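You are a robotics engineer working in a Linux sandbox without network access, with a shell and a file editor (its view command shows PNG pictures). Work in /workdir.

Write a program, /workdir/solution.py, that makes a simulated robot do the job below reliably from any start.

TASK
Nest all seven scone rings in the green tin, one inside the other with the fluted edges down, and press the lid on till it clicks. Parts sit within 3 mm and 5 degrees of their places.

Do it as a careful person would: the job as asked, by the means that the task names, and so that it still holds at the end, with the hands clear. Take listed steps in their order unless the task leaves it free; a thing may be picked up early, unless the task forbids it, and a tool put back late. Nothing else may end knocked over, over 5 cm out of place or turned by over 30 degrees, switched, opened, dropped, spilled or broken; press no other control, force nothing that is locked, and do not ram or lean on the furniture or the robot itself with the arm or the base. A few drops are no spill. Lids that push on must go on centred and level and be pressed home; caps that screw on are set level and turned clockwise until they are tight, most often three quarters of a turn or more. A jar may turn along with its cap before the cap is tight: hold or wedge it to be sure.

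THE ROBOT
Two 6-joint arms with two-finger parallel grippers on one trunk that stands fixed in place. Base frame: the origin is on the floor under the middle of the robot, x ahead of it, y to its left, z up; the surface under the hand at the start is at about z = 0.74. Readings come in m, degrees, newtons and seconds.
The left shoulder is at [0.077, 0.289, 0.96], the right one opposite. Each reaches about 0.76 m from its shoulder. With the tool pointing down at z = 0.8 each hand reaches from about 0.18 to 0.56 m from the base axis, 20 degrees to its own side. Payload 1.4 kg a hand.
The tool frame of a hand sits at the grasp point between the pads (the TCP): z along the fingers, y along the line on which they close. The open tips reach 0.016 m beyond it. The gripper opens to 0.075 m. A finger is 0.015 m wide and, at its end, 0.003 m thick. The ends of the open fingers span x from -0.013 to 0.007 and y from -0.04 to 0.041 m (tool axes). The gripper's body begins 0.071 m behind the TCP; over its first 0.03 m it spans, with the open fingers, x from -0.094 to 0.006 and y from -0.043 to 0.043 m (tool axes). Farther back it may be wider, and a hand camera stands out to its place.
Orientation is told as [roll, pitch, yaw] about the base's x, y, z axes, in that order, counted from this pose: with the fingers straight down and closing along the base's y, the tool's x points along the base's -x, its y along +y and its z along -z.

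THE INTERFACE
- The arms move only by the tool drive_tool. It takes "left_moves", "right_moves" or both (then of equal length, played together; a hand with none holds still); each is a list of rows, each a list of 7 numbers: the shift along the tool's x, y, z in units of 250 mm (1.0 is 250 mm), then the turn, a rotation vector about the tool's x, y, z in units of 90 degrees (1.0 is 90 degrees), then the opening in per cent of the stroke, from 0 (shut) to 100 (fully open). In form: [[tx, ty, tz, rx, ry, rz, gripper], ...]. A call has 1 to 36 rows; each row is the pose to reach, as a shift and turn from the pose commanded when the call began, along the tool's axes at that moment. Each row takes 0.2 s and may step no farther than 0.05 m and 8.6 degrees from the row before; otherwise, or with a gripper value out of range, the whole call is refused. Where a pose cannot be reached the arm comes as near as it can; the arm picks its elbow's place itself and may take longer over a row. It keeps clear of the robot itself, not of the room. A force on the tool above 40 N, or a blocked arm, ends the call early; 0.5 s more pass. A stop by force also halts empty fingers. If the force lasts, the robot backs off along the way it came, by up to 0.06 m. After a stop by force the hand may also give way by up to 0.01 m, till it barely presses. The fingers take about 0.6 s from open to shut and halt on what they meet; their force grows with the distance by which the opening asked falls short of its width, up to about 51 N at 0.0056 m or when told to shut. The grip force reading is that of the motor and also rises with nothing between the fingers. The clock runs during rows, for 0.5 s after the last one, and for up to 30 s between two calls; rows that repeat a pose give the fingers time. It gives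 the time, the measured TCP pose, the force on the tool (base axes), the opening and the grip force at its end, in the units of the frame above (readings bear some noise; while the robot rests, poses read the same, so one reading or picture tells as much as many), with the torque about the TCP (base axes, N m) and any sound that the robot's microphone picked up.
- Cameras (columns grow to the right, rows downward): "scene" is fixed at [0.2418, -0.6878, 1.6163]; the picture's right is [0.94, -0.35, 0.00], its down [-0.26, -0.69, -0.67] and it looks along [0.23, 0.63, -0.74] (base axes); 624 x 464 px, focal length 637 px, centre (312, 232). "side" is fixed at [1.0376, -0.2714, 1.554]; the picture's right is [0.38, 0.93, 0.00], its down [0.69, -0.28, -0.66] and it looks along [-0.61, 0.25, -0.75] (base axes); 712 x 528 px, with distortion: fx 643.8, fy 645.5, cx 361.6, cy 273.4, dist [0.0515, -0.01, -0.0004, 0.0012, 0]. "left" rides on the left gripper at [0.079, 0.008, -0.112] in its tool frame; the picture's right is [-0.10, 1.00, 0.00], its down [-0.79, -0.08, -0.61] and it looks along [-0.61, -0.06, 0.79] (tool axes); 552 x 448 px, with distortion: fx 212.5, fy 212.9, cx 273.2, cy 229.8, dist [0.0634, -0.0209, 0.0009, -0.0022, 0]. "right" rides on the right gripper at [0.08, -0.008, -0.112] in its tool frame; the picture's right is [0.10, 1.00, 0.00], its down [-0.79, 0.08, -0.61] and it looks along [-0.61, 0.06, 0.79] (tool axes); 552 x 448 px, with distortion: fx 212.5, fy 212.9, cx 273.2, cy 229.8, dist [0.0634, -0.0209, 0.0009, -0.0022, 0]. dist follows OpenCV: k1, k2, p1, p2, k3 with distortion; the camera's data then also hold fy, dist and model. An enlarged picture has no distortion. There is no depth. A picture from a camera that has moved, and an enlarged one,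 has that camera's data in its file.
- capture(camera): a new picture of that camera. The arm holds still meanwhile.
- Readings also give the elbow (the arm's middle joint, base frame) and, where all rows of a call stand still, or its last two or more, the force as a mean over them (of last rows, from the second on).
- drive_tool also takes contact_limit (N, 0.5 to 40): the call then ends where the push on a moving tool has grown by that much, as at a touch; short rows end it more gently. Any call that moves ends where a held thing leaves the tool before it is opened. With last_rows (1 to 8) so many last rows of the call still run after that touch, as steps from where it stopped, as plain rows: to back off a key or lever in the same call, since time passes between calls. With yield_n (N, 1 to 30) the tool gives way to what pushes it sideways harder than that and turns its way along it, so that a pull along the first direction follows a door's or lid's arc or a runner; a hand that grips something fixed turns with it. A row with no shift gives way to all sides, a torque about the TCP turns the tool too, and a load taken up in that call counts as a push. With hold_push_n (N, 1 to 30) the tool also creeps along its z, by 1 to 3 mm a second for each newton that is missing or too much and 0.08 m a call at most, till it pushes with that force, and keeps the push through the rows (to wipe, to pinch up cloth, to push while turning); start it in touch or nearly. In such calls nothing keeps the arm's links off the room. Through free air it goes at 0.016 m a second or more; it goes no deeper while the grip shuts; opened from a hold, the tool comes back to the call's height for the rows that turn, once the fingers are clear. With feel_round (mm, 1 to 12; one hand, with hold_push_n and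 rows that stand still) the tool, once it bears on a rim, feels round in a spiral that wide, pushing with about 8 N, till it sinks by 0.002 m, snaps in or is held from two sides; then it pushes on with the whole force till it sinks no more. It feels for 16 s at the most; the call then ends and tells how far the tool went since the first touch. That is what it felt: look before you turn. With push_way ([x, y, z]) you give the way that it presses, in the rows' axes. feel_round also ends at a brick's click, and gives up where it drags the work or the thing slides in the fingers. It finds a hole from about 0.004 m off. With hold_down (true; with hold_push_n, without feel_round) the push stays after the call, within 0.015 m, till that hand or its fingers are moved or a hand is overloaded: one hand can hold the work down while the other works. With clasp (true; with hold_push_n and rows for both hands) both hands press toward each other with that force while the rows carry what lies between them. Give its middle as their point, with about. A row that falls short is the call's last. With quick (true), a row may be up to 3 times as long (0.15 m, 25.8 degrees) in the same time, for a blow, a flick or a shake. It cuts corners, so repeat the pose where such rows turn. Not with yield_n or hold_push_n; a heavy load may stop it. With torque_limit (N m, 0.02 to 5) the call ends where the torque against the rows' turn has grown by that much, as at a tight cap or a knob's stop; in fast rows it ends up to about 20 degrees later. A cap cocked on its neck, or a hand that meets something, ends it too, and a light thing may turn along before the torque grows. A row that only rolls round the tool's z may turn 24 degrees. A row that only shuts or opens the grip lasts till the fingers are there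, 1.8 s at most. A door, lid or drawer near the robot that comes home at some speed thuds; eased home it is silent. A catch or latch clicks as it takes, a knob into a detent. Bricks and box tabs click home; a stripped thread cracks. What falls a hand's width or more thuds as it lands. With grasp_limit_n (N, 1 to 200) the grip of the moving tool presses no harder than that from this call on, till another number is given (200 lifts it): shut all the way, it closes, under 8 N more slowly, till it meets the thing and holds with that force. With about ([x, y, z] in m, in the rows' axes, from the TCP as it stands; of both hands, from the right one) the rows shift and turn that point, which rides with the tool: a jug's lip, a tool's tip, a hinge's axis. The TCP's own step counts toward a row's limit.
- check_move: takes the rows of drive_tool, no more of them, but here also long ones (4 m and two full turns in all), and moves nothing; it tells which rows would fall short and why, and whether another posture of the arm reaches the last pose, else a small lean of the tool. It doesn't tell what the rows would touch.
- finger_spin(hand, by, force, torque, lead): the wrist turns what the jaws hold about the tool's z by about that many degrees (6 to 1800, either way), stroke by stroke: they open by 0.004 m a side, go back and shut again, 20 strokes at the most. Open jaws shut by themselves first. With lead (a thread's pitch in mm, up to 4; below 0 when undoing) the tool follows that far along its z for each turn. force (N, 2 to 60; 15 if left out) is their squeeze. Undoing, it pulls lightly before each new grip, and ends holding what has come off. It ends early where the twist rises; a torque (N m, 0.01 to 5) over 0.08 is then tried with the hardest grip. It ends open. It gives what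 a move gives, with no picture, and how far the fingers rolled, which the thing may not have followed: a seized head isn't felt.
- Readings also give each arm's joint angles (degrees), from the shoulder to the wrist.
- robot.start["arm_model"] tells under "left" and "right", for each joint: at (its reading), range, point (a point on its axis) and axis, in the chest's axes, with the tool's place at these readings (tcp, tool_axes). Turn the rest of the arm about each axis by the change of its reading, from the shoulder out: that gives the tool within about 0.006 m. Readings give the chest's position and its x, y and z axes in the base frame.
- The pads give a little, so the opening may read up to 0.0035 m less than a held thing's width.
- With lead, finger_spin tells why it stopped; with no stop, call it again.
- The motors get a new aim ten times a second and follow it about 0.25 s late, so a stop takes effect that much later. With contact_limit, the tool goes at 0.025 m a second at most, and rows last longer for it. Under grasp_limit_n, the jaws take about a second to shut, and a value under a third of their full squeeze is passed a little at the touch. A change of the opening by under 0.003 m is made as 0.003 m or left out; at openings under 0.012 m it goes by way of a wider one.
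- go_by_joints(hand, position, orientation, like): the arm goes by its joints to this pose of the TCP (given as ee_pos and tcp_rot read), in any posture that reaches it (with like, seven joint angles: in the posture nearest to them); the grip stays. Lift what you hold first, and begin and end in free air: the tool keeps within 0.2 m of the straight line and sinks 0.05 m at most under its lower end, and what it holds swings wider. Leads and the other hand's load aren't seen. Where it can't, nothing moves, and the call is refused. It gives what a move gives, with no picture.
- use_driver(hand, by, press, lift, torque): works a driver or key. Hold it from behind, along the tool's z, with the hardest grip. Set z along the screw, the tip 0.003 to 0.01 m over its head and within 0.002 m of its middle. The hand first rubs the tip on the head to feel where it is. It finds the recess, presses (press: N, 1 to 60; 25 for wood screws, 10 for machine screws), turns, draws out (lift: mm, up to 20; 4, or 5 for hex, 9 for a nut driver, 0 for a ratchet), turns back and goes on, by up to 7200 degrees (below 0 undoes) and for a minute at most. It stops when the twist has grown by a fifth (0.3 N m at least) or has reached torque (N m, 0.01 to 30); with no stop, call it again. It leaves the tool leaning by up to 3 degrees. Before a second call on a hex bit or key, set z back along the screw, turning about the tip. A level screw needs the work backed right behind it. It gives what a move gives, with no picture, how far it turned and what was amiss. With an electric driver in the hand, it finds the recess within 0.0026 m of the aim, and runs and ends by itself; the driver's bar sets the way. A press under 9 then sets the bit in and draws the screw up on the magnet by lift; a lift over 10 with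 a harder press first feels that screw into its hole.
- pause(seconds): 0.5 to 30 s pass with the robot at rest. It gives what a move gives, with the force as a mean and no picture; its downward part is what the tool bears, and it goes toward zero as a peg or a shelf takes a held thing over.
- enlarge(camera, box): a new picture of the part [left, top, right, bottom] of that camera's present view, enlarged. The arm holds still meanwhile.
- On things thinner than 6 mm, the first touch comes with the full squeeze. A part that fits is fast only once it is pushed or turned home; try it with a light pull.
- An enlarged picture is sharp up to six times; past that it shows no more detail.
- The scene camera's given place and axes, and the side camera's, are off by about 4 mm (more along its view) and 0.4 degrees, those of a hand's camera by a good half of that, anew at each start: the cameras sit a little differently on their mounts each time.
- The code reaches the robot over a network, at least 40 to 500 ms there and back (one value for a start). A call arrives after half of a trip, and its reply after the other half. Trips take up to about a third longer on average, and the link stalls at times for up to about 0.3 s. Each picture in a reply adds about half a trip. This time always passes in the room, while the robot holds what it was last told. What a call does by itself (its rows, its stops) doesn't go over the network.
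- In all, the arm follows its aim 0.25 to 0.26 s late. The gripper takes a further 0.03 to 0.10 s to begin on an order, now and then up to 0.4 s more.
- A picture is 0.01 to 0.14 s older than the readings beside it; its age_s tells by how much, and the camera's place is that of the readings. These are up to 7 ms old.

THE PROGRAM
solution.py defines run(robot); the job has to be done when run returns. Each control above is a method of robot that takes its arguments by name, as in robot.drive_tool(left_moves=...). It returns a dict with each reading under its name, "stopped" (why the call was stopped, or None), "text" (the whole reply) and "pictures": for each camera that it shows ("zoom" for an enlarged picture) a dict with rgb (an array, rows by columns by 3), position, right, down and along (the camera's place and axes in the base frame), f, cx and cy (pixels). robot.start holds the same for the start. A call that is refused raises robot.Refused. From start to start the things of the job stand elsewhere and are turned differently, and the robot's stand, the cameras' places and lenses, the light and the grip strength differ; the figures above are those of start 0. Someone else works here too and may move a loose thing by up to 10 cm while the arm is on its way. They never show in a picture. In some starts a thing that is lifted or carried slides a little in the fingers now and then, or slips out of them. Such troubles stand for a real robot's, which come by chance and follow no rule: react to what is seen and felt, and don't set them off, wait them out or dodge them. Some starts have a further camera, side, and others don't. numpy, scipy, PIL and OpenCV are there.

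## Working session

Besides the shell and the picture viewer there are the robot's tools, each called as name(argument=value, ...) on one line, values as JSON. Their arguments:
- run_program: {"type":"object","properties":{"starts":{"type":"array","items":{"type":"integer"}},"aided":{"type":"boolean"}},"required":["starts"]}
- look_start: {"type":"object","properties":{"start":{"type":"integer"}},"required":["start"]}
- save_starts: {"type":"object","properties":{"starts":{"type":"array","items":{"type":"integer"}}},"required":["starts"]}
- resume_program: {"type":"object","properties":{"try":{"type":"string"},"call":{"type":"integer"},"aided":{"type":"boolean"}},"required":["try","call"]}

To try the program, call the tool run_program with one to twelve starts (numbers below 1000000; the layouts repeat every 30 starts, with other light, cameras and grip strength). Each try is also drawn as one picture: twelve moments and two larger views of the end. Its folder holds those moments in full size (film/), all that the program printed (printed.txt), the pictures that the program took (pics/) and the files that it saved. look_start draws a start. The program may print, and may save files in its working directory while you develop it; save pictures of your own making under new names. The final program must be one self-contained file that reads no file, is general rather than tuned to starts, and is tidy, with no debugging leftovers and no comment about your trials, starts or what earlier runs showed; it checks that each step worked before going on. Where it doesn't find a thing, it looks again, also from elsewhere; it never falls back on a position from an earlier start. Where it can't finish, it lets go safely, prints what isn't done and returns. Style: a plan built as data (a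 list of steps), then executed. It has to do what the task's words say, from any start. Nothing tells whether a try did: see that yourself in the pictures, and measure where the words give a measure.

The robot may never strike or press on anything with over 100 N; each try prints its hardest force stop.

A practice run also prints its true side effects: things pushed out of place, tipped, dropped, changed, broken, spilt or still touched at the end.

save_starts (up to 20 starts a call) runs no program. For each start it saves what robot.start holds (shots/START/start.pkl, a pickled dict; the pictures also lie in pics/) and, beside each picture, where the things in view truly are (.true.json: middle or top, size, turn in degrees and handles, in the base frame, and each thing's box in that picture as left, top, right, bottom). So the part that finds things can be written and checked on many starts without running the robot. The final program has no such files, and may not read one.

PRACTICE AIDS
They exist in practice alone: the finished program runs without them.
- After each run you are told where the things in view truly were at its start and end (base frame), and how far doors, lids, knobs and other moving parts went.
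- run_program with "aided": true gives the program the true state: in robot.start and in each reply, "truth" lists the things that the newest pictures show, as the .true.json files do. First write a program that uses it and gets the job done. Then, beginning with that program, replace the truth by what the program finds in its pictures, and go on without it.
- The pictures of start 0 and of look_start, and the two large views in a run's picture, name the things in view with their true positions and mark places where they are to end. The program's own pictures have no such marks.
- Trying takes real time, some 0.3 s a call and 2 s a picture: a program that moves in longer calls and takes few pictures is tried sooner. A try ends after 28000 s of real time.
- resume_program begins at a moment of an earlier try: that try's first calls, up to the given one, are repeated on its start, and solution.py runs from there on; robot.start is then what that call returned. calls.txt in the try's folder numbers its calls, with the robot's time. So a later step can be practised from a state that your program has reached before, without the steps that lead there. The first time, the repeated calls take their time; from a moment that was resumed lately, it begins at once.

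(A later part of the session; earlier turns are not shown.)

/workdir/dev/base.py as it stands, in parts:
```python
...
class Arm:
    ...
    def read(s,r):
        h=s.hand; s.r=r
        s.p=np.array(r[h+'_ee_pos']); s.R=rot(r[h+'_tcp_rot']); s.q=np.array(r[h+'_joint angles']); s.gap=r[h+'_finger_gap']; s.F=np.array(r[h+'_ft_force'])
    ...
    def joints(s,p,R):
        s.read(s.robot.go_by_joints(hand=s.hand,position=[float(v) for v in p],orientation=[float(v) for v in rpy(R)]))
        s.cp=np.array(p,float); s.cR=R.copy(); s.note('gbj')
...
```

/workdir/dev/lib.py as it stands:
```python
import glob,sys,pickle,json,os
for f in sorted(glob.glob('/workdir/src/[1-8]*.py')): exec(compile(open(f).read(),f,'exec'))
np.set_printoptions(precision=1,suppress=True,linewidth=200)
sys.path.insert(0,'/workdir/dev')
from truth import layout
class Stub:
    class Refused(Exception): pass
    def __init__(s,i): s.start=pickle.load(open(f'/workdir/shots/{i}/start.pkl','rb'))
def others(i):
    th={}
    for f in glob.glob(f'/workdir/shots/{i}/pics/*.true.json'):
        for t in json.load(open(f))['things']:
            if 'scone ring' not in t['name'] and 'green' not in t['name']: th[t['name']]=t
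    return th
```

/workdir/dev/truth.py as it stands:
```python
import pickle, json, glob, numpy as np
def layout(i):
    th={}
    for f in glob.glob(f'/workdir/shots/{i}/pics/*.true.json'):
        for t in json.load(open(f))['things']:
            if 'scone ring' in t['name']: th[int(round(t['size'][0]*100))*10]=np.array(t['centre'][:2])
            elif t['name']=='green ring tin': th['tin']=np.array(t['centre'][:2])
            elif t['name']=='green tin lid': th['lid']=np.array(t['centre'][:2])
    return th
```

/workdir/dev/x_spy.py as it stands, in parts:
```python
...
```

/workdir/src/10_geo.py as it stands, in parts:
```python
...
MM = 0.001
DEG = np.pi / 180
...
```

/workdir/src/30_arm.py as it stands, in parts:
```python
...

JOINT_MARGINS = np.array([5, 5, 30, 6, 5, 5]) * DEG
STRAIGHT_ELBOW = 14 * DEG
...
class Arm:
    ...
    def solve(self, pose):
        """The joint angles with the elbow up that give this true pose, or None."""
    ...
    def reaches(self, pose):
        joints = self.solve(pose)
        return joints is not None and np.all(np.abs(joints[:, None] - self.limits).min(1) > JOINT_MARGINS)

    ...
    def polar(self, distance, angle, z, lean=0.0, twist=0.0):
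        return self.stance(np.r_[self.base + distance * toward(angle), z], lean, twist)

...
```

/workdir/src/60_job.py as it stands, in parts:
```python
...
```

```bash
        cv2.warpAffine(tile["rgb"], np.c_[np.eye(2) * scale, shift], (split * size).tolist(), picture["rgb"],
                       borderMode=cv2.BORDER_TRANSPARENT)
    return {**tile, **picture}
'''
open(p,'w').write(s)
E
cat > src/40_bench.py <<'E'
# ------------------------------------------------------------------------------------------------ finding the parts

FARTHEST = 0.8
TRAVEL_TIPS = TABLE + 0.09
LOOKOUT_Z = 0.93
SURE_HINT, FAINT_HINT = 0.38, 0.15

# Places for a hand that has no work: distance from its base, bearing toward the robot's middle, and height.
OUT_OF_THE_PICTURE = {"left": (0.22, 35 * DEG, 0.96), "right": (0.22, 35 * DEG, 0.96)}
OUT_OF_THE_WAY = {"left": (0.2, 0, 0.96), "right": (0.2, -30 * DEG, 0.96)}


class Bench:
    """The arms, and what is known of the parts' places."""

    def __init__(self, robot):
        self.robot = robot
        self.arms = [Arm(robot, name) for name in ("left", "right")]
        self.tin = Part("the tin", "tin", 51 * MM, 40 * MM, (49.8 * MM, 39.8 * MM))
        self.lid = Part("the lid", "lid", 55 * MM, 33 * MM, (54.5 * MM, 10.5 * MM))
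        self.rings = [scone_ring(diameter) for diameter in range(90, 20, -10)]
        self.standing = [self.tin, *self.rings, self.lid]
        self.hints = {part: [] for part in self.standing}
        self.bare = []
        self.calibrated, self.parked = set(), set()

    def known(self, besides=None):
        return [part for part in self.standing if part.place is not None and part is not besides]

    def room(self, part, places):
        """The gap between the part, were it at these places, and its nearest neighbour."""
        return np.min([length(places - other.place) - other.radius for other in self.known(part)] + [np.ones(places.shape[:-1])],
                      axis=0) - part.radius

    def nearest_arm(self, place):
        return min(self.arms, key=lambda arm: length(place - arm.base))

    def travel(self, arm, pose, opening=None):
        """Takes an empty hand to a pose, high over the parts."""
        def raised(low):
            return moved(low, UP * max(TRAVEL_TIPS - apply(low, FINGERTIP)[2], 0))

        self.parked.discard(arm)
        if arm.tip_height < TRAVEL_TIPS - 0.02:
            arm.go(raised(arm.pose), pace=0.02)
        arm.go(raised(pose), pose, opening=opening)

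    def park(self, arm, parks=OUT_OF_THE_WAY):
        distance, inward, z = parks[arm.name]
        self.travel(arm, arm.polar(distance, -arm.side * inward, z))
        if parks is OUT_OF_THE_WAY:
            self.parked.add(arm)

    def park_both(self, parks=OUT_OF_THE_WAY):
        for arm in sorted(self.arms, key=lambda arm: arm.side * arm.pose[1, 3]):
            if not (arm in self.parked and parks is OUT_OF_THE_WAY):
                self.park(arm, parks)

    def use(self, arm):
        """Clears the way for this arm, and calibrates it before its first work."""
        for other in set(self.arms) - self.parked - {arm}:
            self.park(other)
        if arm not in self.calibrated:
            self.calibrate(arm)

    def note_hints(self, view, parts, middle, half):
        """Adds the places where a view suggests these parts; a place that two views suggest gains."""
        for kind in ENOUGH_SUPPORT:
            group = [part for part in parts if part.kind == kind]
            if not group:
                continue
            plane = frame(np.r_[middle, TABLE + group[0].rim[1]])
            for part, circles in zip(group, view.circles(kind, [part.rim[0] for part in group], plane, half, MM, 4)):
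                old = self.hints[part]
                new = [(score, centre[:2]) for score, centre in circles
                       if score > FAINT_HINT and length(centre[:2] - self.nearest_arm(centre[:2]).base) < FARTHEST]
                both = [(max(a, b) + min(a, b) / 3, (p + q) / 2) for a, p in old for b, q in new if length(p - q) < 0.025]
                self.hints[part] = distinct(old + new + both, 0.025)

    def survey(self, parts, parks):
        """Looks for these parts with the fixed cameras."""
        self.park_both(parks)
        self.hints.update({part: [] for part in parts})
        for camera in sorted(set(self.robot.start["pictures"]) - {arm.name for arm in self.arms}):
            self.note_hints(View(mosaic(self.robot, camera, 3)), parts, [0.5, 0.1], 0.6)

    def look_over(self):
        for parks in (OUT_OF_THE_PICTURE, OUT_OF_THE_WAY):
            missing = [part for part in self.standing if part.place is None]
            self.survey(missing, parks)
            for part in missing:
                if part is not self.lid and self.hints[part] and self.hints[part][0][0] > SURE_HINT:
                    part.place = self.hints[part].pop(0)[1]
            if len(self.known()) >= 4:
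                return
        raise Trouble("the fixed cameras show too few of the parts")

    def lookout(self, arm, place, twist=0.0):
        """A high pose with a clear view of a place. The arm swings out no farther than parts are known to lie."""
        bearings = [bearing(spot - arm.base) for spot in self.bare + [part.place for part in self.known()]] + [0]
        heading = toward(np.clip(bearing(place - arm.base), min(bearings), max(bearings)))
        for distance in np.linspace(np.clip(length(place - arm.base) - 0.07, 0.24, 0.5), 0.24, 6):
            way = place - arm.base - (distance - 0.1) * heading
            lean = np.clip(np.arctan2(length(way), 0.27) - 20 * DEG, 0, 35 * DEG)
            pose = frame(np.r_[arm.base + distance * heading, LOOKOUT_Z], tool_axes(bearing(way), -lean) @ turn(UP * twist))
            if arm.reaches(pose):
                break
        return pose

    def glance(self, arm, part, place, twist=0.0):
        """Looks at a place from above. Returns where the part stands there, or None; what is seen tunes the arm."""
        self.travel(arm, self.lookout(arm, place, twist), STROKE)
        foot = np.r_[place, TABLE]
        rows = arm.sensitivity(foot)
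        doubts = np.sqrt(np.diag(rows @ arm.doubt @ rows.T))
        reach = 25 * MM + 1.5 * doubts[:2].max()
        view = arm.inspect(part.bounds(frame(foot), reach))
        seen = sight(view, part, frame(foot), reach, min(8 * MM + 2 * doubts[2], 20 * MM), 3 * DEG)
        if seen.support < ENOUGH_SUPPORT[part.kind] or abs(seen.point[2] - TABLE) > 10 * MM + 2 * doubts[2]:
            return None
        tilt = 0.4 * DEG + 0.02 * DEG / part.radius
        sideways = 5 * MM if length(seen.point[:2] - place) < 12 * MM + 3 * doubts[:2].max() else 1.0
        return arm.learn(sharpen(view, part, seen.pose, 3 * DEG), foot, [sideways, sideways, 3 * MM, tilt, tilt])[:2]

    def calibrate(self, arm):
        """Finds where the hand's camera sits, and the joints' offsets from how it sees the parts."""
        parts = sorted(self.known(self.lid), key=lambda part: length(part.place - arm.base))[:6]
        errors, twists = [], np.array([20, 0, -20]) * DEG
        for twist in twists:
            self.travel(arm, self.lookout(arm, parts[0].place, twist), STROKE)
            errors.append(arm.mount_error())
        arm.mount = frame(np.median(errors, axis=0)) @ arm.mount
        sightings = 0
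        for _, part, twist in zip(range(9), itertools.cycle(parts), itertools.cycle(twists[::-1])):
            sightings += self.glance(arm, part, part.place, twist) is not None
            if sightings == 4:
                return self.calibrated.add(arm)
        raise Trouble(f"the {arm.name} hand's camera does not show the parts where they should be")

    def scan(self, part, place):
        """Looks for a part all round a place with a hand's camera."""
        arm = self.nearest_arm(place)
        self.use(arm)
        self.travel(arm, self.lookout(arm, place), 0)
        self.hints[part] = []
        self.note_hints(arm.inspect(), [part], place, 0.3)

    def guesses(self, part):
        """Places where a part may be, from ever more thorough looks."""
        def hinted():
            hints, self.hints[part] = self.hints[part], []
            return [place for _, place in hints if self.room(part, place) > -5 * MM][:2]

        last = part.place
        if last is not None:
            yield last
            self.scan(part, last)
        yield from hinted()
        for parks in (OUT_OF_THE_WAY, OUT_OF_THE_PICTURE):
            self.survey([part], parks)
            yield from hinted()
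        for _, place in distinct([(other.radius, other.place) for other in self.known(part)] + [(0, spot) for spot in self.bare], 0.12):
            self.scan(part, place)
            yield from hinted()

    def find(self, part):
        for guess in self.guesses(part):
            arm = self.nearest_arm(guess)
            self.use(arm)
            place = self.glance(arm, part, guess)
            if place is not None and self.room(part, place) > -5 * MM:
                part.place = place
                return self.bare.append(place)
        raise Trouble(f"{part.name} is nowhere to be seen")

    def find_all(self):
        unknown = [part for part in self.standing if part.place is None]
        for part in sorted(self.known(), key=lambda part: part.place[1]) + unknown:
            self.find(part)
E
cat > src/50_hands.py <<'E'
# ------------------------------------------------------------------------------------------------ handling the parts

CARRY = 58 * MM
WIDEST_ACROSS = 62 * MM
LEANS = np.arange(12, 44, 2) * DEG
LEAST_LID_LEAN = 20 * DEG


class Grasp:
    """One way to take a part: a lid by its knob, a narrow ring across, a wide one by its wall on the given side.

    `hold` is the part's pose in the tool's frame; `grip_height` is how far over its foot the lowest fingertip is.
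    """

    def __init__(self, arm, part, lean, side, deep=False):
        self.arm, self.part, self.support = arm, part, 0.0
        self.by_wall = part.kind != "lid" and 2 * part.radius > WIDEST_ACROSS
        if part.kind == "lid":
            self.width, self.opening, waist, tips = KNOB_WIDTH, 45 * MM, 26 * MM, 16 * MM
        else:
            self.width = 2 * RIM if self.by_wall else 2 * part.radius
            self.opening = self.width + (14 if self.by_wall else 12) * MM
            waist, tips = part.rim[1], part.height - (12 if deep else 8 if self.by_wall else 7) * MM
        self.across = side * part.rim[0] * self.by_wall
        axes = tool_axes(0, -lean)
        front, back = (finger_corners(0, 1, FINGER_HEIGHTS[:2])[corners] @ axes.T for corners in ([0, 4], [0, 2, 6]))
        middle = np.mean([np.interp(front[0, 2] + waist - tips, edge[:, 2], edge[:, 0]) for edge in (front, back)])
        self.hold = inverse(frame([-middle, self.across, tips - front[0, 2]], axes))

    @property
    def grip_height(self):
        return apply(inverse(self.hold), FINGERTIP)[2]

    def tool(self, foot):
        """The tool's pose that has the part upright at this point."""
        return self.arm.upright(foot) @ inverse(self.hold)

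    def closed_on_it(self):
        return max(self.width - 4.5 * MM, 0.2 * MM) < self.arm.gap < self.width + 2 * MM

    def note_hold(self, view, before):
        """Measures how the part hangs once it is lifted; `before` is its pose in the tool's frame as the fingers shut."""
        guess = view.tool @ frame(UP * 0 + [0, self.hold[1, 3] - before[1, 3], 0]) @ before
        seen = sight(view, self.part, guess, 6 * MM, 4 * MM, 2 * DEG)
        if seen.support < 0.75 * ENOUGH_SUPPORT[self.part.kind]:
            raise Trouble(f"{self.part.name} does not show between the fingers")
        pose = sharpen(view, self.part, seen.pose, 2 * DEG)
        if self.part.kind == "ring" and not self.by_wall:
            rim, earlier = (apply(body, UP * self.part.rim[1]) for body in (pose, guess))
            ray = unit(rim - view.pose[:3, 3])
            pose = moved(pose, 0.75 * ray * (earlier - rim)[2] / ray[2])
        self.hold = inverse(view.tool) @ pose
        self.support = refine(view, self.part, pose, MM, DEG, windows=(1, 0.7)).support

    def check_hold(self, view):
        """Makes sure that the part still hangs as it did, and masks it in the view."""
        seen = refine(view, self.part, view.tool @ self.hold, MM, DEG, windows=(1.5, 1, 0.7))
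        if not self.closed_on_it() or seen.support < 0.55 * self.support:
            raise Trouble(f"{self.part.name} has slipped")
        self.part.hide(view, view.tool @ self.hold)


def close_in(arm, measure, stages):
    """Steers down to the pose that measure() gives, through (height over it, sideways tolerance) stages in mm."""
    goal = measure()
    for height, tolerance in np.array(stages) * MM:
        for leniency in (1, 1, 1.3, 1.6, 2):
            arm.steer(moved(goal, UP * height))
            goal = measure()
            miss = difference(moved(goal, UP * height), arm.pose)
            if length(miss[:2]) < tolerance * leniency and abs(miss[2]) < (tolerance + MM) * leniency:
                break
        else:
            raise Trouble(f"the {arm.name} hand does not settle where it should")


class Hands(Bench):
    """Picks parts up and puts them down."""

    def __init__(self, robot):
        super().__init__(robot)
        self.held = None
        self.ranges = np.array([self.range(lean) for lean in LEANS])

    def range(self, lean):
        """How far from its base an arm can work with this lean."""
        arm, near, far = self.arms[0], 0.35, FARTHEST
        while far - near > 2 * MM:
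            middle = (near + far) / 2
            fits = all(arm.reaches(arm.polar(middle, 0, TABLE + z, lean)) for z in (0.035, 0.11))
            near, far = (middle, far) if fits else (near, middle)
        return near - 8 * MM

    def lean(self, arm, part, *places):
        """The least lean with which the arm handles the part at all these places; infinite if there is none."""
        distance = np.max([length(place - arm.base) for place in places], axis=0)
        lean = np.r_[LEANS, np.inf][np.searchsorted(self.ranges, distance)]
        return np.maximum(lean, LEAST_LID_LEAN * (part is self.lid))

    def pick(self, arm, part, lean, deep=False):
        self.use(arm)
        foot = np.r_[part.place, TABLE]
        leftward = arm.upright(foot)[:2, 1]
        side = max((arm.side, -arm.side), key=lambda side: min(self.room(part, part.place + 0.02 * side * leftward), 5 * MM))
        grasp = Grasp(arm, part, lean, side, deep)
        clearance = (part.height - grasp.grip_height) / MM
        self.travel(arm, grasp.tool(foot + UP * (clearance + 40) * MM), grasp.opening)
        sightings = []

        def measure():
            last = sightings[-1][1].point if sightings else foot
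            reach = 10 * MM if sightings else 22 * MM
            view = arm.inspect(part.bounds(frame(last), reach))
            seen = sight(view, part, arm.upright(last), reach, 4 * MM if sightings else 12 * MM)
            if seen.support < ENOUGH_SUPPORT[part.kind]:
                raise Trouble(f"{part.name} is no longer where it was")
            seen.pose = sharpen(view, part, seen.pose, 0.8 * DEG)
            sightings.append((view, seen))
            return grasp.tool(seen.point)

        close_in(arm, measure, [(clearance + 22, 6), (clearance + 6, 2.5), (3, 3), (0, 1.5)])
        view, seen = sightings[-1]
        part.place, self.held = seen.point[:2], grasp
        arm.grip(0)
        if not grasp.closed_on_it():
            raise Trouble(f"the fingers missed {part.name}")
        arm.steer(grasp.tool(seen.point + UP * CARRY))
        grasp.note_hold(arm.inspect(part.bounds(arm.pose @ grasp.hold)), inverse(view.tool) @ seen.pose)
        return grasp

    def carry(self, grasp, place, height=CARRY):
        arm = grasp.arm
        if (arm.pose @ grasp.hold)[2, 3] < TABLE + CARRY - 8 * MM:
            arm.steer(grasp.tool(np.r_[(arm.pose @ grasp.hold)[:2, 3], TABLE + CARRY]))
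        arm.go(grasp.tool(np.r_[place, TABLE + height]), pace=0.03)

    def let_go(self, grasp, wider):
        """Opens the fingers by so much and lifts them clear."""
        grasp.arm.grip(grasp.arm.gap + wider)
        self.held = None
        grasp.arm.nudge(UP * (grasp.part.height - grasp.grip_height + 22 * MM))

    def put_down(self, grasp, place):
        arm, part = grasp.arm, grasp.part
        self.carry(grasp, place)
        part.place = place
        for height in (20 * MM, 6 * MM, -7 * MM):
            arm.steer(grasp.tool(np.r_[place, TABLE + height]))
        self.let_go(grasp, 10 * MM)

    def stopover(self, part, arm, most_lean):
        """A free spot among the parts that this arm reaches, from which a hand takes the part to the tin most upright."""
        hull = cv2.convexHull(np.float32(self.bare))
        spots = np.array([spot for spot in itertools.product(np.arange(0.2, 0.7, 0.01), np.arange(-0.6, 0.7, 0.01))
                          if cv2.pointPolygonTest(hull, spot, True) > -0.02])
        spots = spots[(self.room(part, spots) > 15 * MM) & (self.lean(arm, part, spots) <= most_lean)
                      & (length(spots - arm.base) > 0.38)]
        if not len(spots):
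            raise Trouble(f"there is no room to put {part.name} down")
        onward = np.min([self.lean(other, part, spots, np.tile(self.tin.place, (len(spots), 1))) for other in self.arms], axis=0)
        cost = (onward / DEG + self.lean(arm, part, spots) / (4 * DEG) + length(spots - part.place) / 0.05
                - np.minimum(self.room(part, spots), 0.04) / (3 * MM))
        return spots[cost.argmin()]
E
cat > src/60_job.py <<'E'
# -------------------------------------------------------------------------------------------------------- the job

MOST_LEAN_AT_TIN = 30 * DEG
TIP_CLEARANCE = 2.5 * MM
HARDEST_PRESS = 37.0


class Job(Hands):
    """Fills the tin and shuts it. `nested` has each ring in the tin with its offset from the middle."""

    def __init__(self, robot):
        super().__init__(robot)
        self.nested = {}
        self.lost = None

    def fetch(self, part):
        """Picks a part up with a hand that can bring it to the tin, by way of a stopover if need be."""
        if self.lost is part:
            self.find(part)
        self.lost = part
        for _ in range(3):
            arm = min(self.arms, key=lambda arm: (self.lean(arm, part, part.place, self.tin.place), length(self.tin.place - arm.base)))
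            lean = self.lean(arm, part, part.place, self.tin.place)
            if lean <= max(MOST_LEAN_AT_TIN, self.lean(self.nearest_arm(self.tin.place), part, self.tin.place)) < np.inf:
                return self.pick(arm, part, lean)
            arm = self.nearest_arm(part.place)
            if self.lean(arm, part, part.place) > LEANS[-1]:
                raise Trouble(f"{part.name} is out of reach")
            spot = self.stopover(part, arm, max(self.lean(arm, part, part.place), MOST_LEAN_AT_TIN))
            self.put_down(self.pick(arm, part, self.lean(arm, part, part.place, spot), deep=True), spot)
        raise Trouble(f"no hand can take {part.name} to the tin")

    def view_tin(self, arm, last, grasp=None, newcomer=None):
        """A sighting of the tin with the rings in it, near the last one if there was one."""
        foot = last.point if last else np.r_[self.tin.place, TABLE]
        points = self.tin.bounds(frame(foot), 6 * MM if last else 20 * MM)
        if grasp:
            points = np.vstack([points, grasp.part.bounds(arm.pose @ grasp.hold, 4 * MM)])
        view = arm.inspect(points)
        if grasp:
            grasp.check_hold(view)
        if last:
            seen = refine(view, self.tin, frame(foot), 3 * MM, windows=(4, 2.5, 1.5, 1))
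        else:
            seen = sight(view, self.tin, frame(foot), 22 * MM, 12 * MM)
        inside = {ring: (offset, 0.5 * MM) for ring, offset in self.nested.items()}
        seen = refine(view, self.tin, seen.pose, 2 * MM, inside={**inside, **(newcomer or {})}, windows=(2, 1.5, 1, 0.7))
        if seen.support < ENOUGH_SUPPORT["tin"]:
            raise Trouble("the tin is not where it was")
        self.tin.place = seen.point[:2]
        return seen

    def nest(self, ring):
        grasp = self.fetch(ring)
        arm = grasp.arm
        self.carry(grasp, self.tin.place)
        outer = next(reversed(self.nested), None)
        mouth = TIN_FLOOR + outer.height if outer else self.tin.height
        release = mouth + TIP_CLEARANCE - grasp.grip_height
        middle = self.nested[outer] / 3 if outer else np.zeros(2)
        sightings = [None]

        def measure():
            sightings.append(self.view_tin(arm, sightings[-1], grasp))
            return grasp.tool(sightings[-1].point + np.r_[middle, release])

        entry = (mouth - release) / MM
        close_in(arm, measure, [(entry + 10, 3), (entry + 3, 1), (entry - 6, 2), (6, 1.5), (0, 0.7)])
        self.let_go(grasp, 6 * MM)
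        seen = self.view_tin(arm, sightings[-1], newcomer={ring: (middle, 2 * MM)})
        if seen.inside[ring][1] < 0.35:
            raise Trouble(f"{ring.name} is not seated in the tin")
        self.standing.remove(ring)
        self.nested = {each: offset for each, (offset, _) in seen.inside.items()}

    def shut(self):
        grasp = self.fetch(self.lid)
        arm = grasp.arm
        self.carry(grasp, self.tin.place, CARRY + 25 * MM)
        sightings = [None]

        def measure():
            sightings.append(self.view_tin(arm, sightings[-1], grasp))
            return grasp.tool(sightings[-1].point + UP * self.tin.height)

        close_in(arm, measure, [(25, 4), (10, 2), (3, 0.7)])
        start, clicked = arm.pose[:3, 3], False
        for _ in range(30):
            arm.nudge(np.r_[0.7 * (start - arm.pose[:3, 3])[:2], -3 * MM])
            clicked = "snap" in str(arm.reply.get("heard"))
            if clicked or arm.force[2] > HARDEST_PRESS:
                break
        arm.nudge(UP * (arm.reading[2, 3] - arm.aim[2, 3]))
        self.let_go(grasp, 16 * MM)
        if not clicked:
            raise Trouble("the lid did not click")
        arm.inspect(self.lid.bounds(moved(sightings[-1].pose, UP * 0.02), 0.02))

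    def back_off(self):
        """After trouble: stands what is still in the hand back where it came from."""
        grasp, self.held = self.held, None
        if grasp and grasp.closed_on_it():
            self.put_down(grasp, grasp.part.place)
        elif grasp:
            self.let_go(grasp, 0)
E
cat > src/90_run.py <<'E'
# ------------------------------------------------------------------------------------------------------- the plan

ATTEMPTS = 4


def make_plan(job):
    """The steps in their order, each as (what it does, its method, the method's arguments)."""
    return [("look over the table", job.look_over, ()),
            ("make sure of each part's place", job.find_all, ()),
            *[(f"nest {ring.name}", job.nest, (ring,)) for ring in job.rings],
            ("press the lid on", job.shut, ()),
            ("take the hands clear", job.park_both, ())]


def succeeds(job, name, action, arguments=()):
    try:
        action(*arguments)
        return True
    except (Trouble, job.robot.Refused) as trouble:
        print(f"Could not {name}: {trouble}.")
        return False


def run(robot):
    job = Job(robot)
    plan = make_plan(job)
    for index, step in enumerate(plan):
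        for _ in range(ATTEMPTS):
            if succeeds(job, *step):
                break
            succeeds(job, "back off", job.back_off)
        else:
            succeeds(job, "take the hands clear", job.park_both)
            print("Not done: " + "; ".join(name for name, _, _ in plan[index:]) + ".")
            return
    print("All seven rings are nested in the tin and the lid has clicked on.")
E
cat > dev/x_spy.py <<'E'


# ---- dev wrapper
import pickle,sys,time,traceback
np.set_printoptions(precision=1,suppress=True,linewidth=200)
def things(truth):
    th={}
    for t in truth or []:
        if 'scone ring' in t['name']: th[int(round(max(t['size'][:2])*100))*10]=t
        elif t['name']=='green ring tin': th['tin']=t
        elif t['name']=='green tin lid': th['lid']=t
    return th
class Spy:
    def __init__(s,robot): s._r=robot; s.start=robot.start; s.Refused=robot.Refused; s.n=0; s.pics=0; s.truth=things(robot.start.get('truth')); s.log=[]; s.lines=[]; s.views=[]
    def __getattr__(s,k):
        f=getattr(s._r,k)
        def g(**kw):
            r=f(**kw); s.n+=1; s.pics+=len(r.get('pictures',{}))
            if r.get('pictures'): s.truth.update(things(r.get('truth')))
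            for p in r.get('pictures',{}).values(): p['n']=s.pics
            s.log.append((s.n,k,kw,{**{a:b for a,b in r.items() if a not in('pictures',)},'pictures':{c:{a:b for a,b in p.items() if a!='rgb'} for c,p in r.get('pictures',{}).items()}}))
            return r
        return g
SPY=[None]
def say(*a): SPY[0].lines.append('%3d '%SPY[0].n+' '.join(str(x) for x in a))
key=lambda p: p.kind if p.kind!='ring' else round(p.radius*2000)
def true(p):
    t=SPY[0].truth.get(key(p)); return np.array(t['centre']) if t else np.full(3,np.nan)
def wrap(cls,name,after):
    f=getattr(cls,name)
    def g(*a,**k):
        r=f(*a,**k); after(r,*a,**k); return r
    setattr(cls,name,g)
def keep(view,**kw): SPY[0].views.append(dict(call=SPY[0].n,pic=view.picture.get('n'),meta={k:v for k,v in view.picture.items() if k!='rgb'},pose=view.pose,tool=view.tool,truth=dict(SPY[0].truth),**kw))
_sight=sight
def sight(view,part,guess,*a,**k):
    s=_sight(view,part,guess,*a,**k); who=sys._getframe(1).f_code.co_name
    say('  sight',who,key(part),'sup %.2f'%s.support,'d',(s.point-guess[:3,3])*1000,'z %.1f'%((s.point[2]-TABLE)*1000),'tilt',s.pose[:2,2]/DEG,'vs true',(s.point-true(part))[:2]*1000)
    keep(view,tag=who,k=key(part),guess=guess,found=s.pose,args=a); return s
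def _tin(s,job,arm,last,grasp=None,newcomer=None):
    o=''
    if grasp:
        h=arm.pose@grasp.hold; c=apply(h,UP*grasp.part.height/2)-apply(s.pose,UP*.02); t=true(grasp.part)-true(job.tin)
        o='foot %s err %s tilt %s/%s'%((h[:3,3]-s.point)*1000,(c-t)*1000,h[:2,2]/DEG,SPY[0].truth.get(key(grasp.part),{}).get('tilt'))
    else: o=' '.join('%d:%s/%s(%.2f)'%(key(r),f*1000,(true(r)-true(job.tin))[:2]*1000,u) for r,(f,u) in s.inside.items())
    say('  tin sup %.2f z %.1f'%(s.support,(s.point[2]-TABLE)*1000),'tilt',s.pose[:2,2]/DEG,o)
wrap(Job,'view_tin',_tin)
wrap(Arm,'learn',lambda r,arm,*a: say('  learn',arm.name,arm.offsets/DEG))
wrap(Bench,'calibrate',lambda r,b,arm: say('calibrated',arm.name,(arm.mount@inverse(arm.given_mount))[:3,3]*1000))
wrap(Hands,'pick',lambda g,b,arm,part,lean,deep=False: say('picked',key(part),arm.name,'lean %.0f gap %.1f grip_height %.1f sup %.2f'%(lean/DEG,arm.gap*1000,g.grip_height*1000,g.support),'tilt',(arm.pose@g.hold)[:2,2]/DEG))
wrap(Hands,'put_down',lambda r,b,g,place: say('put down',key(g.part),place*1000))
wrap(Arm,'inspect',lambda v,arm,points=None: keep(v,tag='inspect',who=sys._getframe(2).f_code.co_name,gap=arm.gap))
_run=run; _print=print
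def print(*a): say('!!',*a); _print(SPY[0].n,*a)
def run(robot):
    SPY[0]=robot=Spy(robot)
    try: _run(robot)
    finally:
        pickle.dump((robot.log,robot.views),open('log.pkl','wb')); open('trace.txt','w').write('\n'.join(robot.lines)+'\n')
E
cat > mk.sh <<'E'
#!/bin/sh
# mk.sh [extra files]: builds solution.py from src (plus dev wrappers)
cd /workdir && cat src/*.py "$@" | python -c "
import sys,re
s=sys.stdin.read()
s=re.sub(r'\n+(# -{10,})',r'\n\n\n\1',s)
open('solution.py','w').write(s.rstrip()+'\n')" && python -m py_compile solution.py && rm -rf __pycache__
E
chmod +x mk.sh; ./mk.sh dev/x_spy.py; cd dev; python - <<'E'
from lib import *
import time
t=time.time(); j=Job(Stub(0)); print(time.time()-t,(j.ranges*1000).round(),LEANS/DEG)
for i in range(30):
    j=Job(Stub(i)); L=layout(i); P={'tin':j.tin,'lid':j.lid,**{round(r.radius*2000):r for r in j.rings}}
    for k,p in P.items(): p.place=L[k]; j.bare.append(L[k])
    o=[]
    class G: pass
    def pick(arm,part,lean,deep=False):
        o.append('%s%s%d'%([k for k in P if P[k] is part][0],arm.name[0].upper(),round(lean/DEG))); g=Grasp(arm,part,lean,arm.side,deep); g.lean=lean
        for pl in(part.place,)+(() if deep else (j.tin.place,)):
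            if not all(arm.reaches(g.tool(np.r_[pl,TABLE+z])) for z in(0,.058)): o[-1]+='?'
        return g
    def put(g,pl):
        o[-1]+='>(%d,%d r%d)'%(*(pl*1000),1000*j.room(g.part,pl)); g.part.place=pl
        if not all(g.arm.reaches(g.tool(np.r_[pl,TABLE+z])) for z in(0,.058)): o[-1]+='?'
    j.pick=pick; j.put_down=put
    for r in j.rings+[j.lid]:
        try: j.fetch(r)
        except Trouble as e: o.append('!!'+str(e))
        j.standing.remove(r)
    print(i,' '.join(o))
E
```

```text
0.49951791763305664 [511. 520. 528. 537. 546. 555. 563. 572. 581. 590. 597. 606. 614. 623. 632. 639.] [12. 14. 16. 18. 20. 22. 24. 26. 28. 30. 32. 34. 36. 38. 40. 42.]
0 90R22 80R22 70R22 60L22>(470,0 r39) 60R22 50R22 40R22 30R26 lidL20>(460,80 r91) lidR22
1 90R18 80L12>(350,40 r38) 80R18 70R18 60R22 50R18 40R18 !!the 30 mm ring is out of reach lidL20>(430,90 r81) lidR20
2 90R24 80L28 70L12 60L12 50R34>(470,0 r47) 50L12 40L12 30R24 lidL20
3 90R12 80L28 70R22 60R12 50R12? 40R12 30R12 lidL28
4 90L22>(390,110 r28) 90L12>(390,110 r28) 90L12>(390,110 r28) !!no hand can take the 90 mm ring to the tin 80L12>(390,110 r33) 80L12>(390,110 r33) 80L12>(390,110 r33) !!no hand can take the 80 mm ring to the tin 70L12>(390,110 r38) 70L12>(390,110 r38) 70L12>(390,110 r38) !!no hand can take the 70 mm ring to the tin 60L12?>(390,110 r43) 60L12>(390,110 r43) 60L12>(390,110 r43) !!no hand can take the 60 mm ring to the tin 50L12>(380,510 r18) 50L12>(380,510 r18) 50L12>(380,510 r18) !!no hand can take the 50 mm ring to the tin 40L12>(380,510 r23) 40L12>(380,510 r23) 40L12>(380,510 r23) !!no hand can take the 40 mm ring to the tin 30L12>(380,510 r28) 30L12>(380,510 r28) 30L12>(380,510 r28) !!no hand can take the 30 mm ring to the tin lidL20>(350,550 r418) lidL20>(350,550 r418) lidL20>(350,550 r418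) !!no hand can take the lid to the tin
5 90R12 80L18 70R38>(540,-149 r46) 70R12 60R12 50R12 40L18 30R12 lidL20
6 90L42>(560,360 r40) 90L12 80L12 70L12 60L12 50L12 40L12 30L12 lidL20
7 90R16 80R40>(440,-169 r41) 80R16 70R16 60R16 50R16 40L12>(390,110 r52) 40R16 30L12>(420,80 r107) 30R16 lidL20>(400,120 r122) lidR20
8 !!the 90 mm ring is out of reach 80L18 70L28 60L18? 50L18 40L18 30L18 lidL20
9 90R28 80L12 70L12 60R30 50R28 40L12 30L20 lidL26
10 90R22 80R22 70R12 60R34>(460,10 r46) 60R12 50R24 40R12 30L12>(400,80 r145) 30R12 lidL20>(420,110 r127) lidR20
11 90R12 80L12 70R12 60L12 50R12 40R24 30L12 lidL20
12 90L38>(540,130 r22) 90L12 80L12 70L12 60L12? 50L28 40L12? 30L12 lidL20
13 90R12 80L32>(420,-39 r42) 80R12 70R24 60L30 50R12 40R12 30L30 lidL30
14 90R22? 80L12>(420,120 r40) 80R22 70R22 60R22 50R22 40R22 30R22 lidL34>(480,60 r101) lidR22
15 90R14 80R12 70L32>(420,60 r42) 70R12 60L26 50R12 40L26 30R12 lidL26
16 90R16 !!the 80 mm ring is out of reach 70R34>(560,-269 r48) 70R12 60R12 50R12 40R24 30R12 lidL20>(420,100 r155) lidR20
17 90R24 80L26>(510,30 r41) 80R24 70R24 60R26 50R24 40R24 30R24 lidL20>(420,130 r216) lidR24
18 90R12 80L30 70R34>(550,-179 r41) 70R12 60L24 50R28 40R12 30R12 lidL24
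19 90R32>(570,-319 r47) 90R12 80L16 70R16 60L30 50R12 40R12 30R12 lidL22
20 90R12 80L18 70R12 60L12 50L12 40L12 30L36>(530,100 r147) 30L12 lidL34>(600,270 r264) lidL20
21 !!the 90 mm ring is out of reach 80L12 !!the 70 mm ring is out of reach 60L12 50L24 40L12 30L12 lidL20
22 90R12>(400,40 r39) 90L12 80L12 70L20 60L12 50R12>(470,0 r43) 50L12 40L22 30L12 lidL20
23 90R22 80R22 70R22 60R22 50R22 40R22 30R22 lidL20>(430,110 r175) lidR22
24 90R20>(400,-79 r47) 90L12 80L12 70R12>(400,-79 r57) 70L12 60L12 !!the 50 mm ring is out of reach 40L38>(520,90 r39) 40L12 30L12 lidL30
25 90R12 80L12 70R26 60L12 50R12 40L36>(520,80 r42) 40L12 30R12 lidL24
26 90R20 80L22>(340,10 r40) 80R12 70R12 60R18 50R12 40R12 30R12 lidL20>(430,90 r83) lidR20
27 90R12 80L18 70R12 60R12 50R12 40R12 30R38>(540,-129 r45) 30R12 lidL22
28 90L16 80L12 70L12 60L12 50L28? 40L12 30L12 lidL20
29 90R12 80R12 70R12 60L26 50R12 40L26 30R28 lidL26
```

```bash
cd /workdir/dev; python - <<'E'
from lib import *
j=Job(Stub(0)); a=j.arms[0]
print(a.limits/DEG)
for lean in (0,12,20,30,36,40,44,48,52,56):
    o=''
    for z in (.775,.81,.85,.93):
        ok=[d for d in np.arange(.15,.76,.004) if a.reaches(a.polar(d,0,z,lean*DEG))]
        ok2=[d for d in np.arange(.15,.76,.004) if a.solve(a.polar(d,0,z,lean*DEG)) is not None]
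        o+='  z%.3f %.3f-%.3f (%.3f-%.3f)'%(z,min(ok),max(ok),min(ok2),max(ok2)) if ok else ' -'
    print(lean,o)
print(a.solve(a.polar(.6,0,.85,30*DEG))/DEG,a.solve(a.polar(.22,0,.78,12*DEG))/DEG,a.solve(a.polar(.24,0,.78,20*DEG))/DEG)
E
```

```text
[[-148.  173.]
 [ -88.  118.]
 [   2.  175.]
 [ -88.   88.]
 [   2.  178.]
 [-118.  118.]]
0   z0.775 0.186-0.482 (0.150-0.486)  z0.810 0.170-0.478 (0.150-0.482)  z0.850 0.150-0.466 (0.150-0.474)  z0.930 0.150-0.414 (0.150-0.434)
12   z0.775 0.234-0.530 (0.150-0.538)  z0.810 0.222-0.526 (0.150-0.534)  z0.850 0.194-0.518 (0.150-0.522)  z0.930 0.150-0.486 (0.150-0.494)
20   z0.775 0.270-0.566 (0.150-0.574)  z0.810 0.254-0.562 (0.150-0.566)  z0.850 0.230-0.550 (0.150-0.558)  z0.930 0.150-0.522 (0.150-0.530)
30   z0.775 0.314-0.610 (0.174-0.614)  z0.810 0.302-0.602 (0.150-0.610)  z0.850 0.282-0.594 (0.150-0.602)  z0.930 0.178-0.570 (0.150-0.578)
36   z0.775 0.338-0.634 (0.206-0.638)  z0.810 0.330-0.630 (0.174-0.634)  z0.850 0.310-0.622 (0.150-0.626)  z0.930 0.226-0.598 (0.150-0.602)
40   z0.775 0.354-0.646 (0.222-0.654)  z0.810 0.346-0.646 (0.202-0.650)  z0.850 0.330-0.638 (0.150-0.646)  z0.930 0.254-0.614 (0.150-0.622)
44   z0.775 0.370-0.662 (0.242-0.670)  z0.810 0.362-0.662 (0.222-0.666)  z0.850 0.350-0.654 (0.150-0.662)  z0.930 0.282-0.634 (0.150-0.638)
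48   z0.775 0.386-0.678 (0.254-0.682)  z0.810 0.382-0.674 (0.242-0.682)  z0.850 0.366-0.670 (0.150-0.678)  z0.930 0.310-0.650 (0.150-0.658)
52   z0.775 0.398-0.690 (0.270-0.698)  z0.810 0.394-0.690 (0.262-0.694)  z0.850 0.386-0.686 (0.230-0.690)  z0.930 0.334-0.666 (0.150-0.674)
56   z0.775 0.410-0.702 (0.282-0.710)  z0.810 0.410-0.702 (0.278-0.710)  z0.850 0.402-0.698 (0.254-0.706)  z0.930 0.358-0.682 (0.150-0.690)
[-0.  69.5 28.1 52.4 90.   0. ] [ -0.    7.9 147.4  12.7  90.   -0. ] [ -0.    6.1 150.8   3.1  90.   -0. ]
```

```bash
cd /workdir && python - <<'E'
p='/workdir/src/30_arm.py'; s=open(p).read()
s=s.replace("JOINT_MARGINS = np.array([5, 5, 30, 6, 5, 5]) * DEG","JOINT_MARGINS = np.array([[5, 5, 28, 6, 5, 5], [5, 5, 12, 6, 5, 5]]).T * DEG")
s=s.replace("np.all(np.abs(joints[:, None] - self.limits).min(1) > JOINT_MARGINS)","np.all(np.abs(joints[:, None] - self.limits) > JOINT_MARGINS)")
open(p,'w').write(s)
p='/workdir/src/50_hands.py'; s=open(p).read()
s=s.replace("return near - 8 * MM","return near - 3 * MM")
open(p,'w').write(s)
E
./mk.sh dev/x_spy.py
```

```text
(no output)
```

run_program(starts=[30,41,58], aided=true)

```text
start 30: the program crashed; ended at 6 s after 11 calls; force stops 0; side effects: none; picture: runs/017_start30/film.png
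truly, at the start (base frame, m): green ring tin middle [0.57, -0.084, 0.76], turned 64.0 degrees; fluted scone ring middle [0.469, 0.092, 0.756], turned -120.0 degrees; fluted scone ring middle [0.453, -0.088, 0.756], turned 61.0 degrees; fluted scone ring middle [0.545, -0.24, 0.756], turned -2.0 degrees; fluted scone ring middle [0.556, 0.062, 0.756], turned 126.0 degrees; fluted scone ring middle [0.435, -0.206, 0.756], turned 17.0 degrees; fluted scone ring middle [0.341, -0.055, 0.756], turned 58.0 degrees; fluted scone ring middle [0.489, -0.33, 0.756], turned -93.0 degrees; green tin lid middle [0.576, 0.2, 0.757], turned -4.0 degrees
truly, at the end (base frame, m): green ring tin middle [0.57, -0.084, 0.76], turned 64.0 degrees; fluted scone ring middle [0.469, 0.092, 0.756], turned -120.0 degrees; fluted scone ring middle [0.453, -0.088, 0.756], turned 61.0 degrees; fluted scone ring middle [0.545, -0.24, 0.756], turned -2.0 degrees; fluted scone ring middle [0.556, 0.062, 0.756], turned 126.0 degrees; fluted scone ring middle [0.435, -0.206, 0.756], turned 17.0 degrees; fluted scone ring middle [0.341, -0.055, 0.756], turned 58.0 degrees; fluted scone ring middle [0.489, -0.33, 0.756], turned -93.0 degrees; green tin lid middle [0.576, 0.2, 0.757], turned -4.0 degrees
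Traceback (most recent call last):
  File "solution.py", line 1221, in run
    try: _run(robot)
         ~~~~^^^^^^^
  File "solution.py", line 1157, in run
    if succeeds(job, *step):
       ~~~~~~~~^^^^^^^^^^^^
  File "solution.py", line 1145, in succeeds
    action(*arguments)
    ~~~~~~^^^^^^^^^^^^
  File "solution.py", line 725, in look_over
    self.survey(missing, parks)
    ~~~~~~~~~~~^^^^^^^^^^^^^^^^
  File "solution.py", line 720, in survey
    self.note_hints(View(mosaic(self.robot, camera, 3)), parts, [0.5, 0.1], 0.6)
                    ~~~~^^^^^^^^^^^^^^^^^^^^^^^^^^^^^^^
  File "solution.py", line 135, in __init__
    self.pose = camera_pose(picture) if pose is None else pose
                ~~~~~~~~~~~^^^^^^^^^
  File "solution.py", line 126, in camera_pose
    u, _, vt = np.linalg.svd(np.c_[picture["right"], picture["down"], picture["along"]])
                                   ~~~~~~~^^^^^^^^^
TypeError: 'View' object is not subscriptable

start 41: the program crashed; ended at 12 s after 11 calls; force stops 0; side effects: none; picture: runs/017_start41/film.png
truly, at the start (base frame, m): green ring tin middle [0.307, -0.12, 0.76], turned 18.0 degrees; fluted scone ring middle [0.39, 0.11, 0.756], turned 25.0 degrees; fluted scone ring middle [0.561, -0.055, 0.756], turned 149.0 degrees; fluted scone ring middle [0.481, -0.1, 0.756], turned 58.0 degrees; fluted scone ring middle [0.369, 0.19, 0.756], turned 24.0 degrees; fluted scone ring middle [0.466, -0.204, 0.756], turned 169.0 degrees; fluted scone ring middle [0.496, 0.081, 0.756], turned 19.0 degrees; fluted scone ring middle [0.547, -0.343, 0.756], turned 174.0 degrees; green tin lid middle [0.552, 0.255, 0.757], turned 98.0 degrees; spare oven door middle [0.497, -0.623, 0.78],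 turned -90.0 degrees; black pivot nut middle [0.421, -0.732, 0.797], turned -90.0 degrees; brass keeper nut middle [0.389, -0.782, 0.8], turned -90.0 degrees; latch keeper middle [0.421, -0.782, 0.784], turned -90.0 degrees; brass keeper nut middle [0.453, -0.782, 0.8], turned -90.0 degrees; new latch middle [0.421, -0.788, 0.799], turned -90.0 degrees
truly, at the end (base frame, m): green ring tin middle [0.307, -0.12, 0.76], turned 18.0 degrees; fluted scone ring middle [0.39, 0.11, 0.756], turned 25.0 degrees; fluted scone ring middle [0.561, -0.055, 0.756], turned 149.0 degrees; fluted scone ring middle [0.481, -0.1, 0.756], turned 58.0 degrees; fluted scone ring middle [0.369, 0.19, 0.756], turned 24.0 degrees; fluted scone ring middle [0.466, -0.204, 0.756], turned 169.0 degrees; fluted scone ring middle [0.496, 0.081, 0.756], turned 19.0 degrees; fluted scone ring middle [0.547, -0.343, 0.756], turned 174.0 degrees; green tin lid middle [0.552, 0.255, 0.757], turned 98.0 degrees
Traceback (most recent call last):
  File "solution.py", line 1221, in run
    try: _run(robot)
         ~~~~^^^^^^^
  File "solution.py", line 1157, in run
    if succeeds(job, *step):
       ~~~~~~~~^^^^^^^^^^^^
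  File "solution.py", line 1145, in succeeds
    action(*arguments)
    ~~~~~~^^^^^^^^^^^^
  File "solution.py", line 725, in look_over
    self.survey(missing, parks)
    ~~~~~~~~~~~^^^^^^^^^^^^^^^^
  File "solution.py", line 720, in survey
    self.note_hints(View(mosaic(self.robot, camera, 3)), parts, [0.5, 0.1], 0.6)
                    ~~~~^^^^^^^^^^^^^^^^^^^^^^^^^^^^^^^
  File "solution.py", line 135, in __init__
    self.pose = camera_pose(picture) if pose is None else pose
                ~~~~~~~~~~~^^^^^^^^^
  File "solution.py", line 126, in camera_pose
    u, _, vt = np.linalg.svd(np.c_[picture["right"], picture["down"], picture["along"]])
                                   ~~~~~~~^^^^^^^^^
TypeError: 'View' object is not subscriptable

start 58: the program crashed; ended at 10 s after 11 calls; force stops 0; side effects: none; picture: runs/017_start58/film.png
truly, at the start (base frame, m): green ring tin middle [0.316, 0.404, 0.76], turned 24.0 degrees; fluted scone ring middle [0.321, 0.184, 0.756], turned -87.0 degrees; fluted scone ring middle [0.41, 0.307, 0.756], turned -89.0 degrees; fluted scone ring middle [0.534, -0.027, 0.756], turned 32.0 degrees; fluted scone ring middle [0.426, 0.468, 0.756], turned 33.0 degrees; fluted scone ring middle [0.485, 0.363, 0.756], turned -130.0 degrees; fluted scone ring middle [0.472, 0.101, 0.756], turned 19.0 degrees; fluted scone ring middle [0.581, 0.22, 0.756], turned 136.0 degrees; green tin lid middle [0.29, 0.652, 0.757], turned -52.0 degrees
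truly, at the end (base frame, m): green ring tin middle [0.316, 0.404, 0.76], turned 24.0 degrees; fluted scone ring middle [0.321, 0.184, 0.756], turned -87.0 degrees; fluted scone ring middle [0.41, 0.307, 0.756], turned -89.0 degrees; fluted scone ring middle [0.534, -0.027, 0.756], turned 32.0 degrees; fluted scone ring middle [0.426, 0.468, 0.756], turned 33.0 degrees; fluted scone ring middle [0.485, 0.363, 0.756], turned -130.0 degrees; fluted scone ring middle [0.472, 0.101, 0.756], turned 19.0 degrees; fluted scone ring middle [0.581, 0.22, 0.756], turned 136.0 degrees; green tin lid middle [0.29, 0.652, 0.757], turned -52.0 degrees
Traceback (most recent call last):
  File "solution.py", line 1221, in run
    try: _run(robot)
         ~~~~^^^^^^^
  File "solution.py", line 1157, in run
    if succeeds(job, *step):
       ~~~~~~~~^^^^^^^^^^^^
  File "solution.py", line 1145, in succeeds
    action(*arguments)
    ~~~~~~^^^^^^^^^^^^
  File "solution.py", line 725, in look_over
    self.survey(missing, parks)
    ~~~~~~~~~~~^^^^^^^^^^^^^^^^
  File "solution.py", line 720, in survey
    self.note_hints(View(mosaic(self.robot, camera, 3)), parts, [0.5, 0.1], 0.6)
                    ~~~~^^^^^^^^^^^^^^^^^^^^^^^^^^^^^^^
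  File "solution.py", line 135, in __init__
    self.pose = camera_pose(picture) if pose is None else pose
                ~~~~~~~~~~~^^^^^^^^^
  File "solution.py", line 126, in camera_pose
    u, _, vt = np.linalg.svd(np.c_[picture["right"], picture["down"], picture["along"]])
                                   ~~~~~~~^^^^^^^^^
TypeError: 'View' object is not subscriptable
```

```bash
cd /workdir && mv src/40_survey.py dev/old_survey.py && ./mk.sh dev/x_spy.py; wc -l src/*; python -m pyflakes solution.py 2>&1 | head -3
```

```text
  100 src/10_geo.py
  235 src/20_vision.py
  116 src/25_parts.py
  180 src/30_arm.py
  179 src/40_bench.py
  163 src/50_hands.py
  105 src/60_job.py
   36 src/90_run.py
 1114 total
python3.13: No module named pyflakes
```

run_program(starts=[58], aided=true)

```text
start 58: the program ran to its end; ended at 411 s after 350 calls; force stops 0; side effects: none; picture: runs/018_start58/film.png
truly, at the start (base frame, m): green ring tin middle [0.316, 0.404, 0.76], turned 24.0 degrees; fluted scone ring middle [0.321, 0.184, 0.756], turned -87.0 degrees; fluted scone ring middle [0.41, 0.307, 0.756], turned -89.0 degrees; fluted scone ring middle [0.534, -0.027, 0.756], turned 32.0 degrees; fluted scone ring middle [0.426, 0.468, 0.756], turned 33.0 degrees; fluted scone ring middle [0.485, 0.363, 0.756], turned -130.0 degrees; fluted scone ring middle [0.472, 0.101, 0.756], turned 19.0 degrees; fluted scone ring middle [0.581, 0.22, 0.756], turned 136.0 degrees; green tin lid middle [0.29, 0.652, 0.757], turned -52.0 degrees
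truly, at the end (base frame, m): green ring tin middle [0.317, 0.404, 0.76], turned 24.0 degrees; fluted scone ring middle [0.318, 0.405, 0.76], turned -40.0 degrees; fluted scone ring middle [0.318, 0.405, 0.76], turned -67.0 degrees; fluted scone ring middle [0.32, 0.406, 0.76], turned 93.0 degrees; fluted scone ring middle [0.318, 0.406, 0.76], turned 28.0 degrees; fluted scone ring middle [0.318, 0.405, 0.76], turned -113.0 degrees; fluted scone ring middle [0.32, 0.405, 0.76], turned 68.0 degrees; fluted scone ring middle [0.317, 0.406, 0.76], turned 168.0 degrees; green tin lid middle [0.317, 0.404, 0.788], turned -87.0 degrees; leaflet middle [0.65, 0.473, 0.873], turned -45.0 degrees
350 All seven rings are nested in the tin and the lid has clicked on.
```

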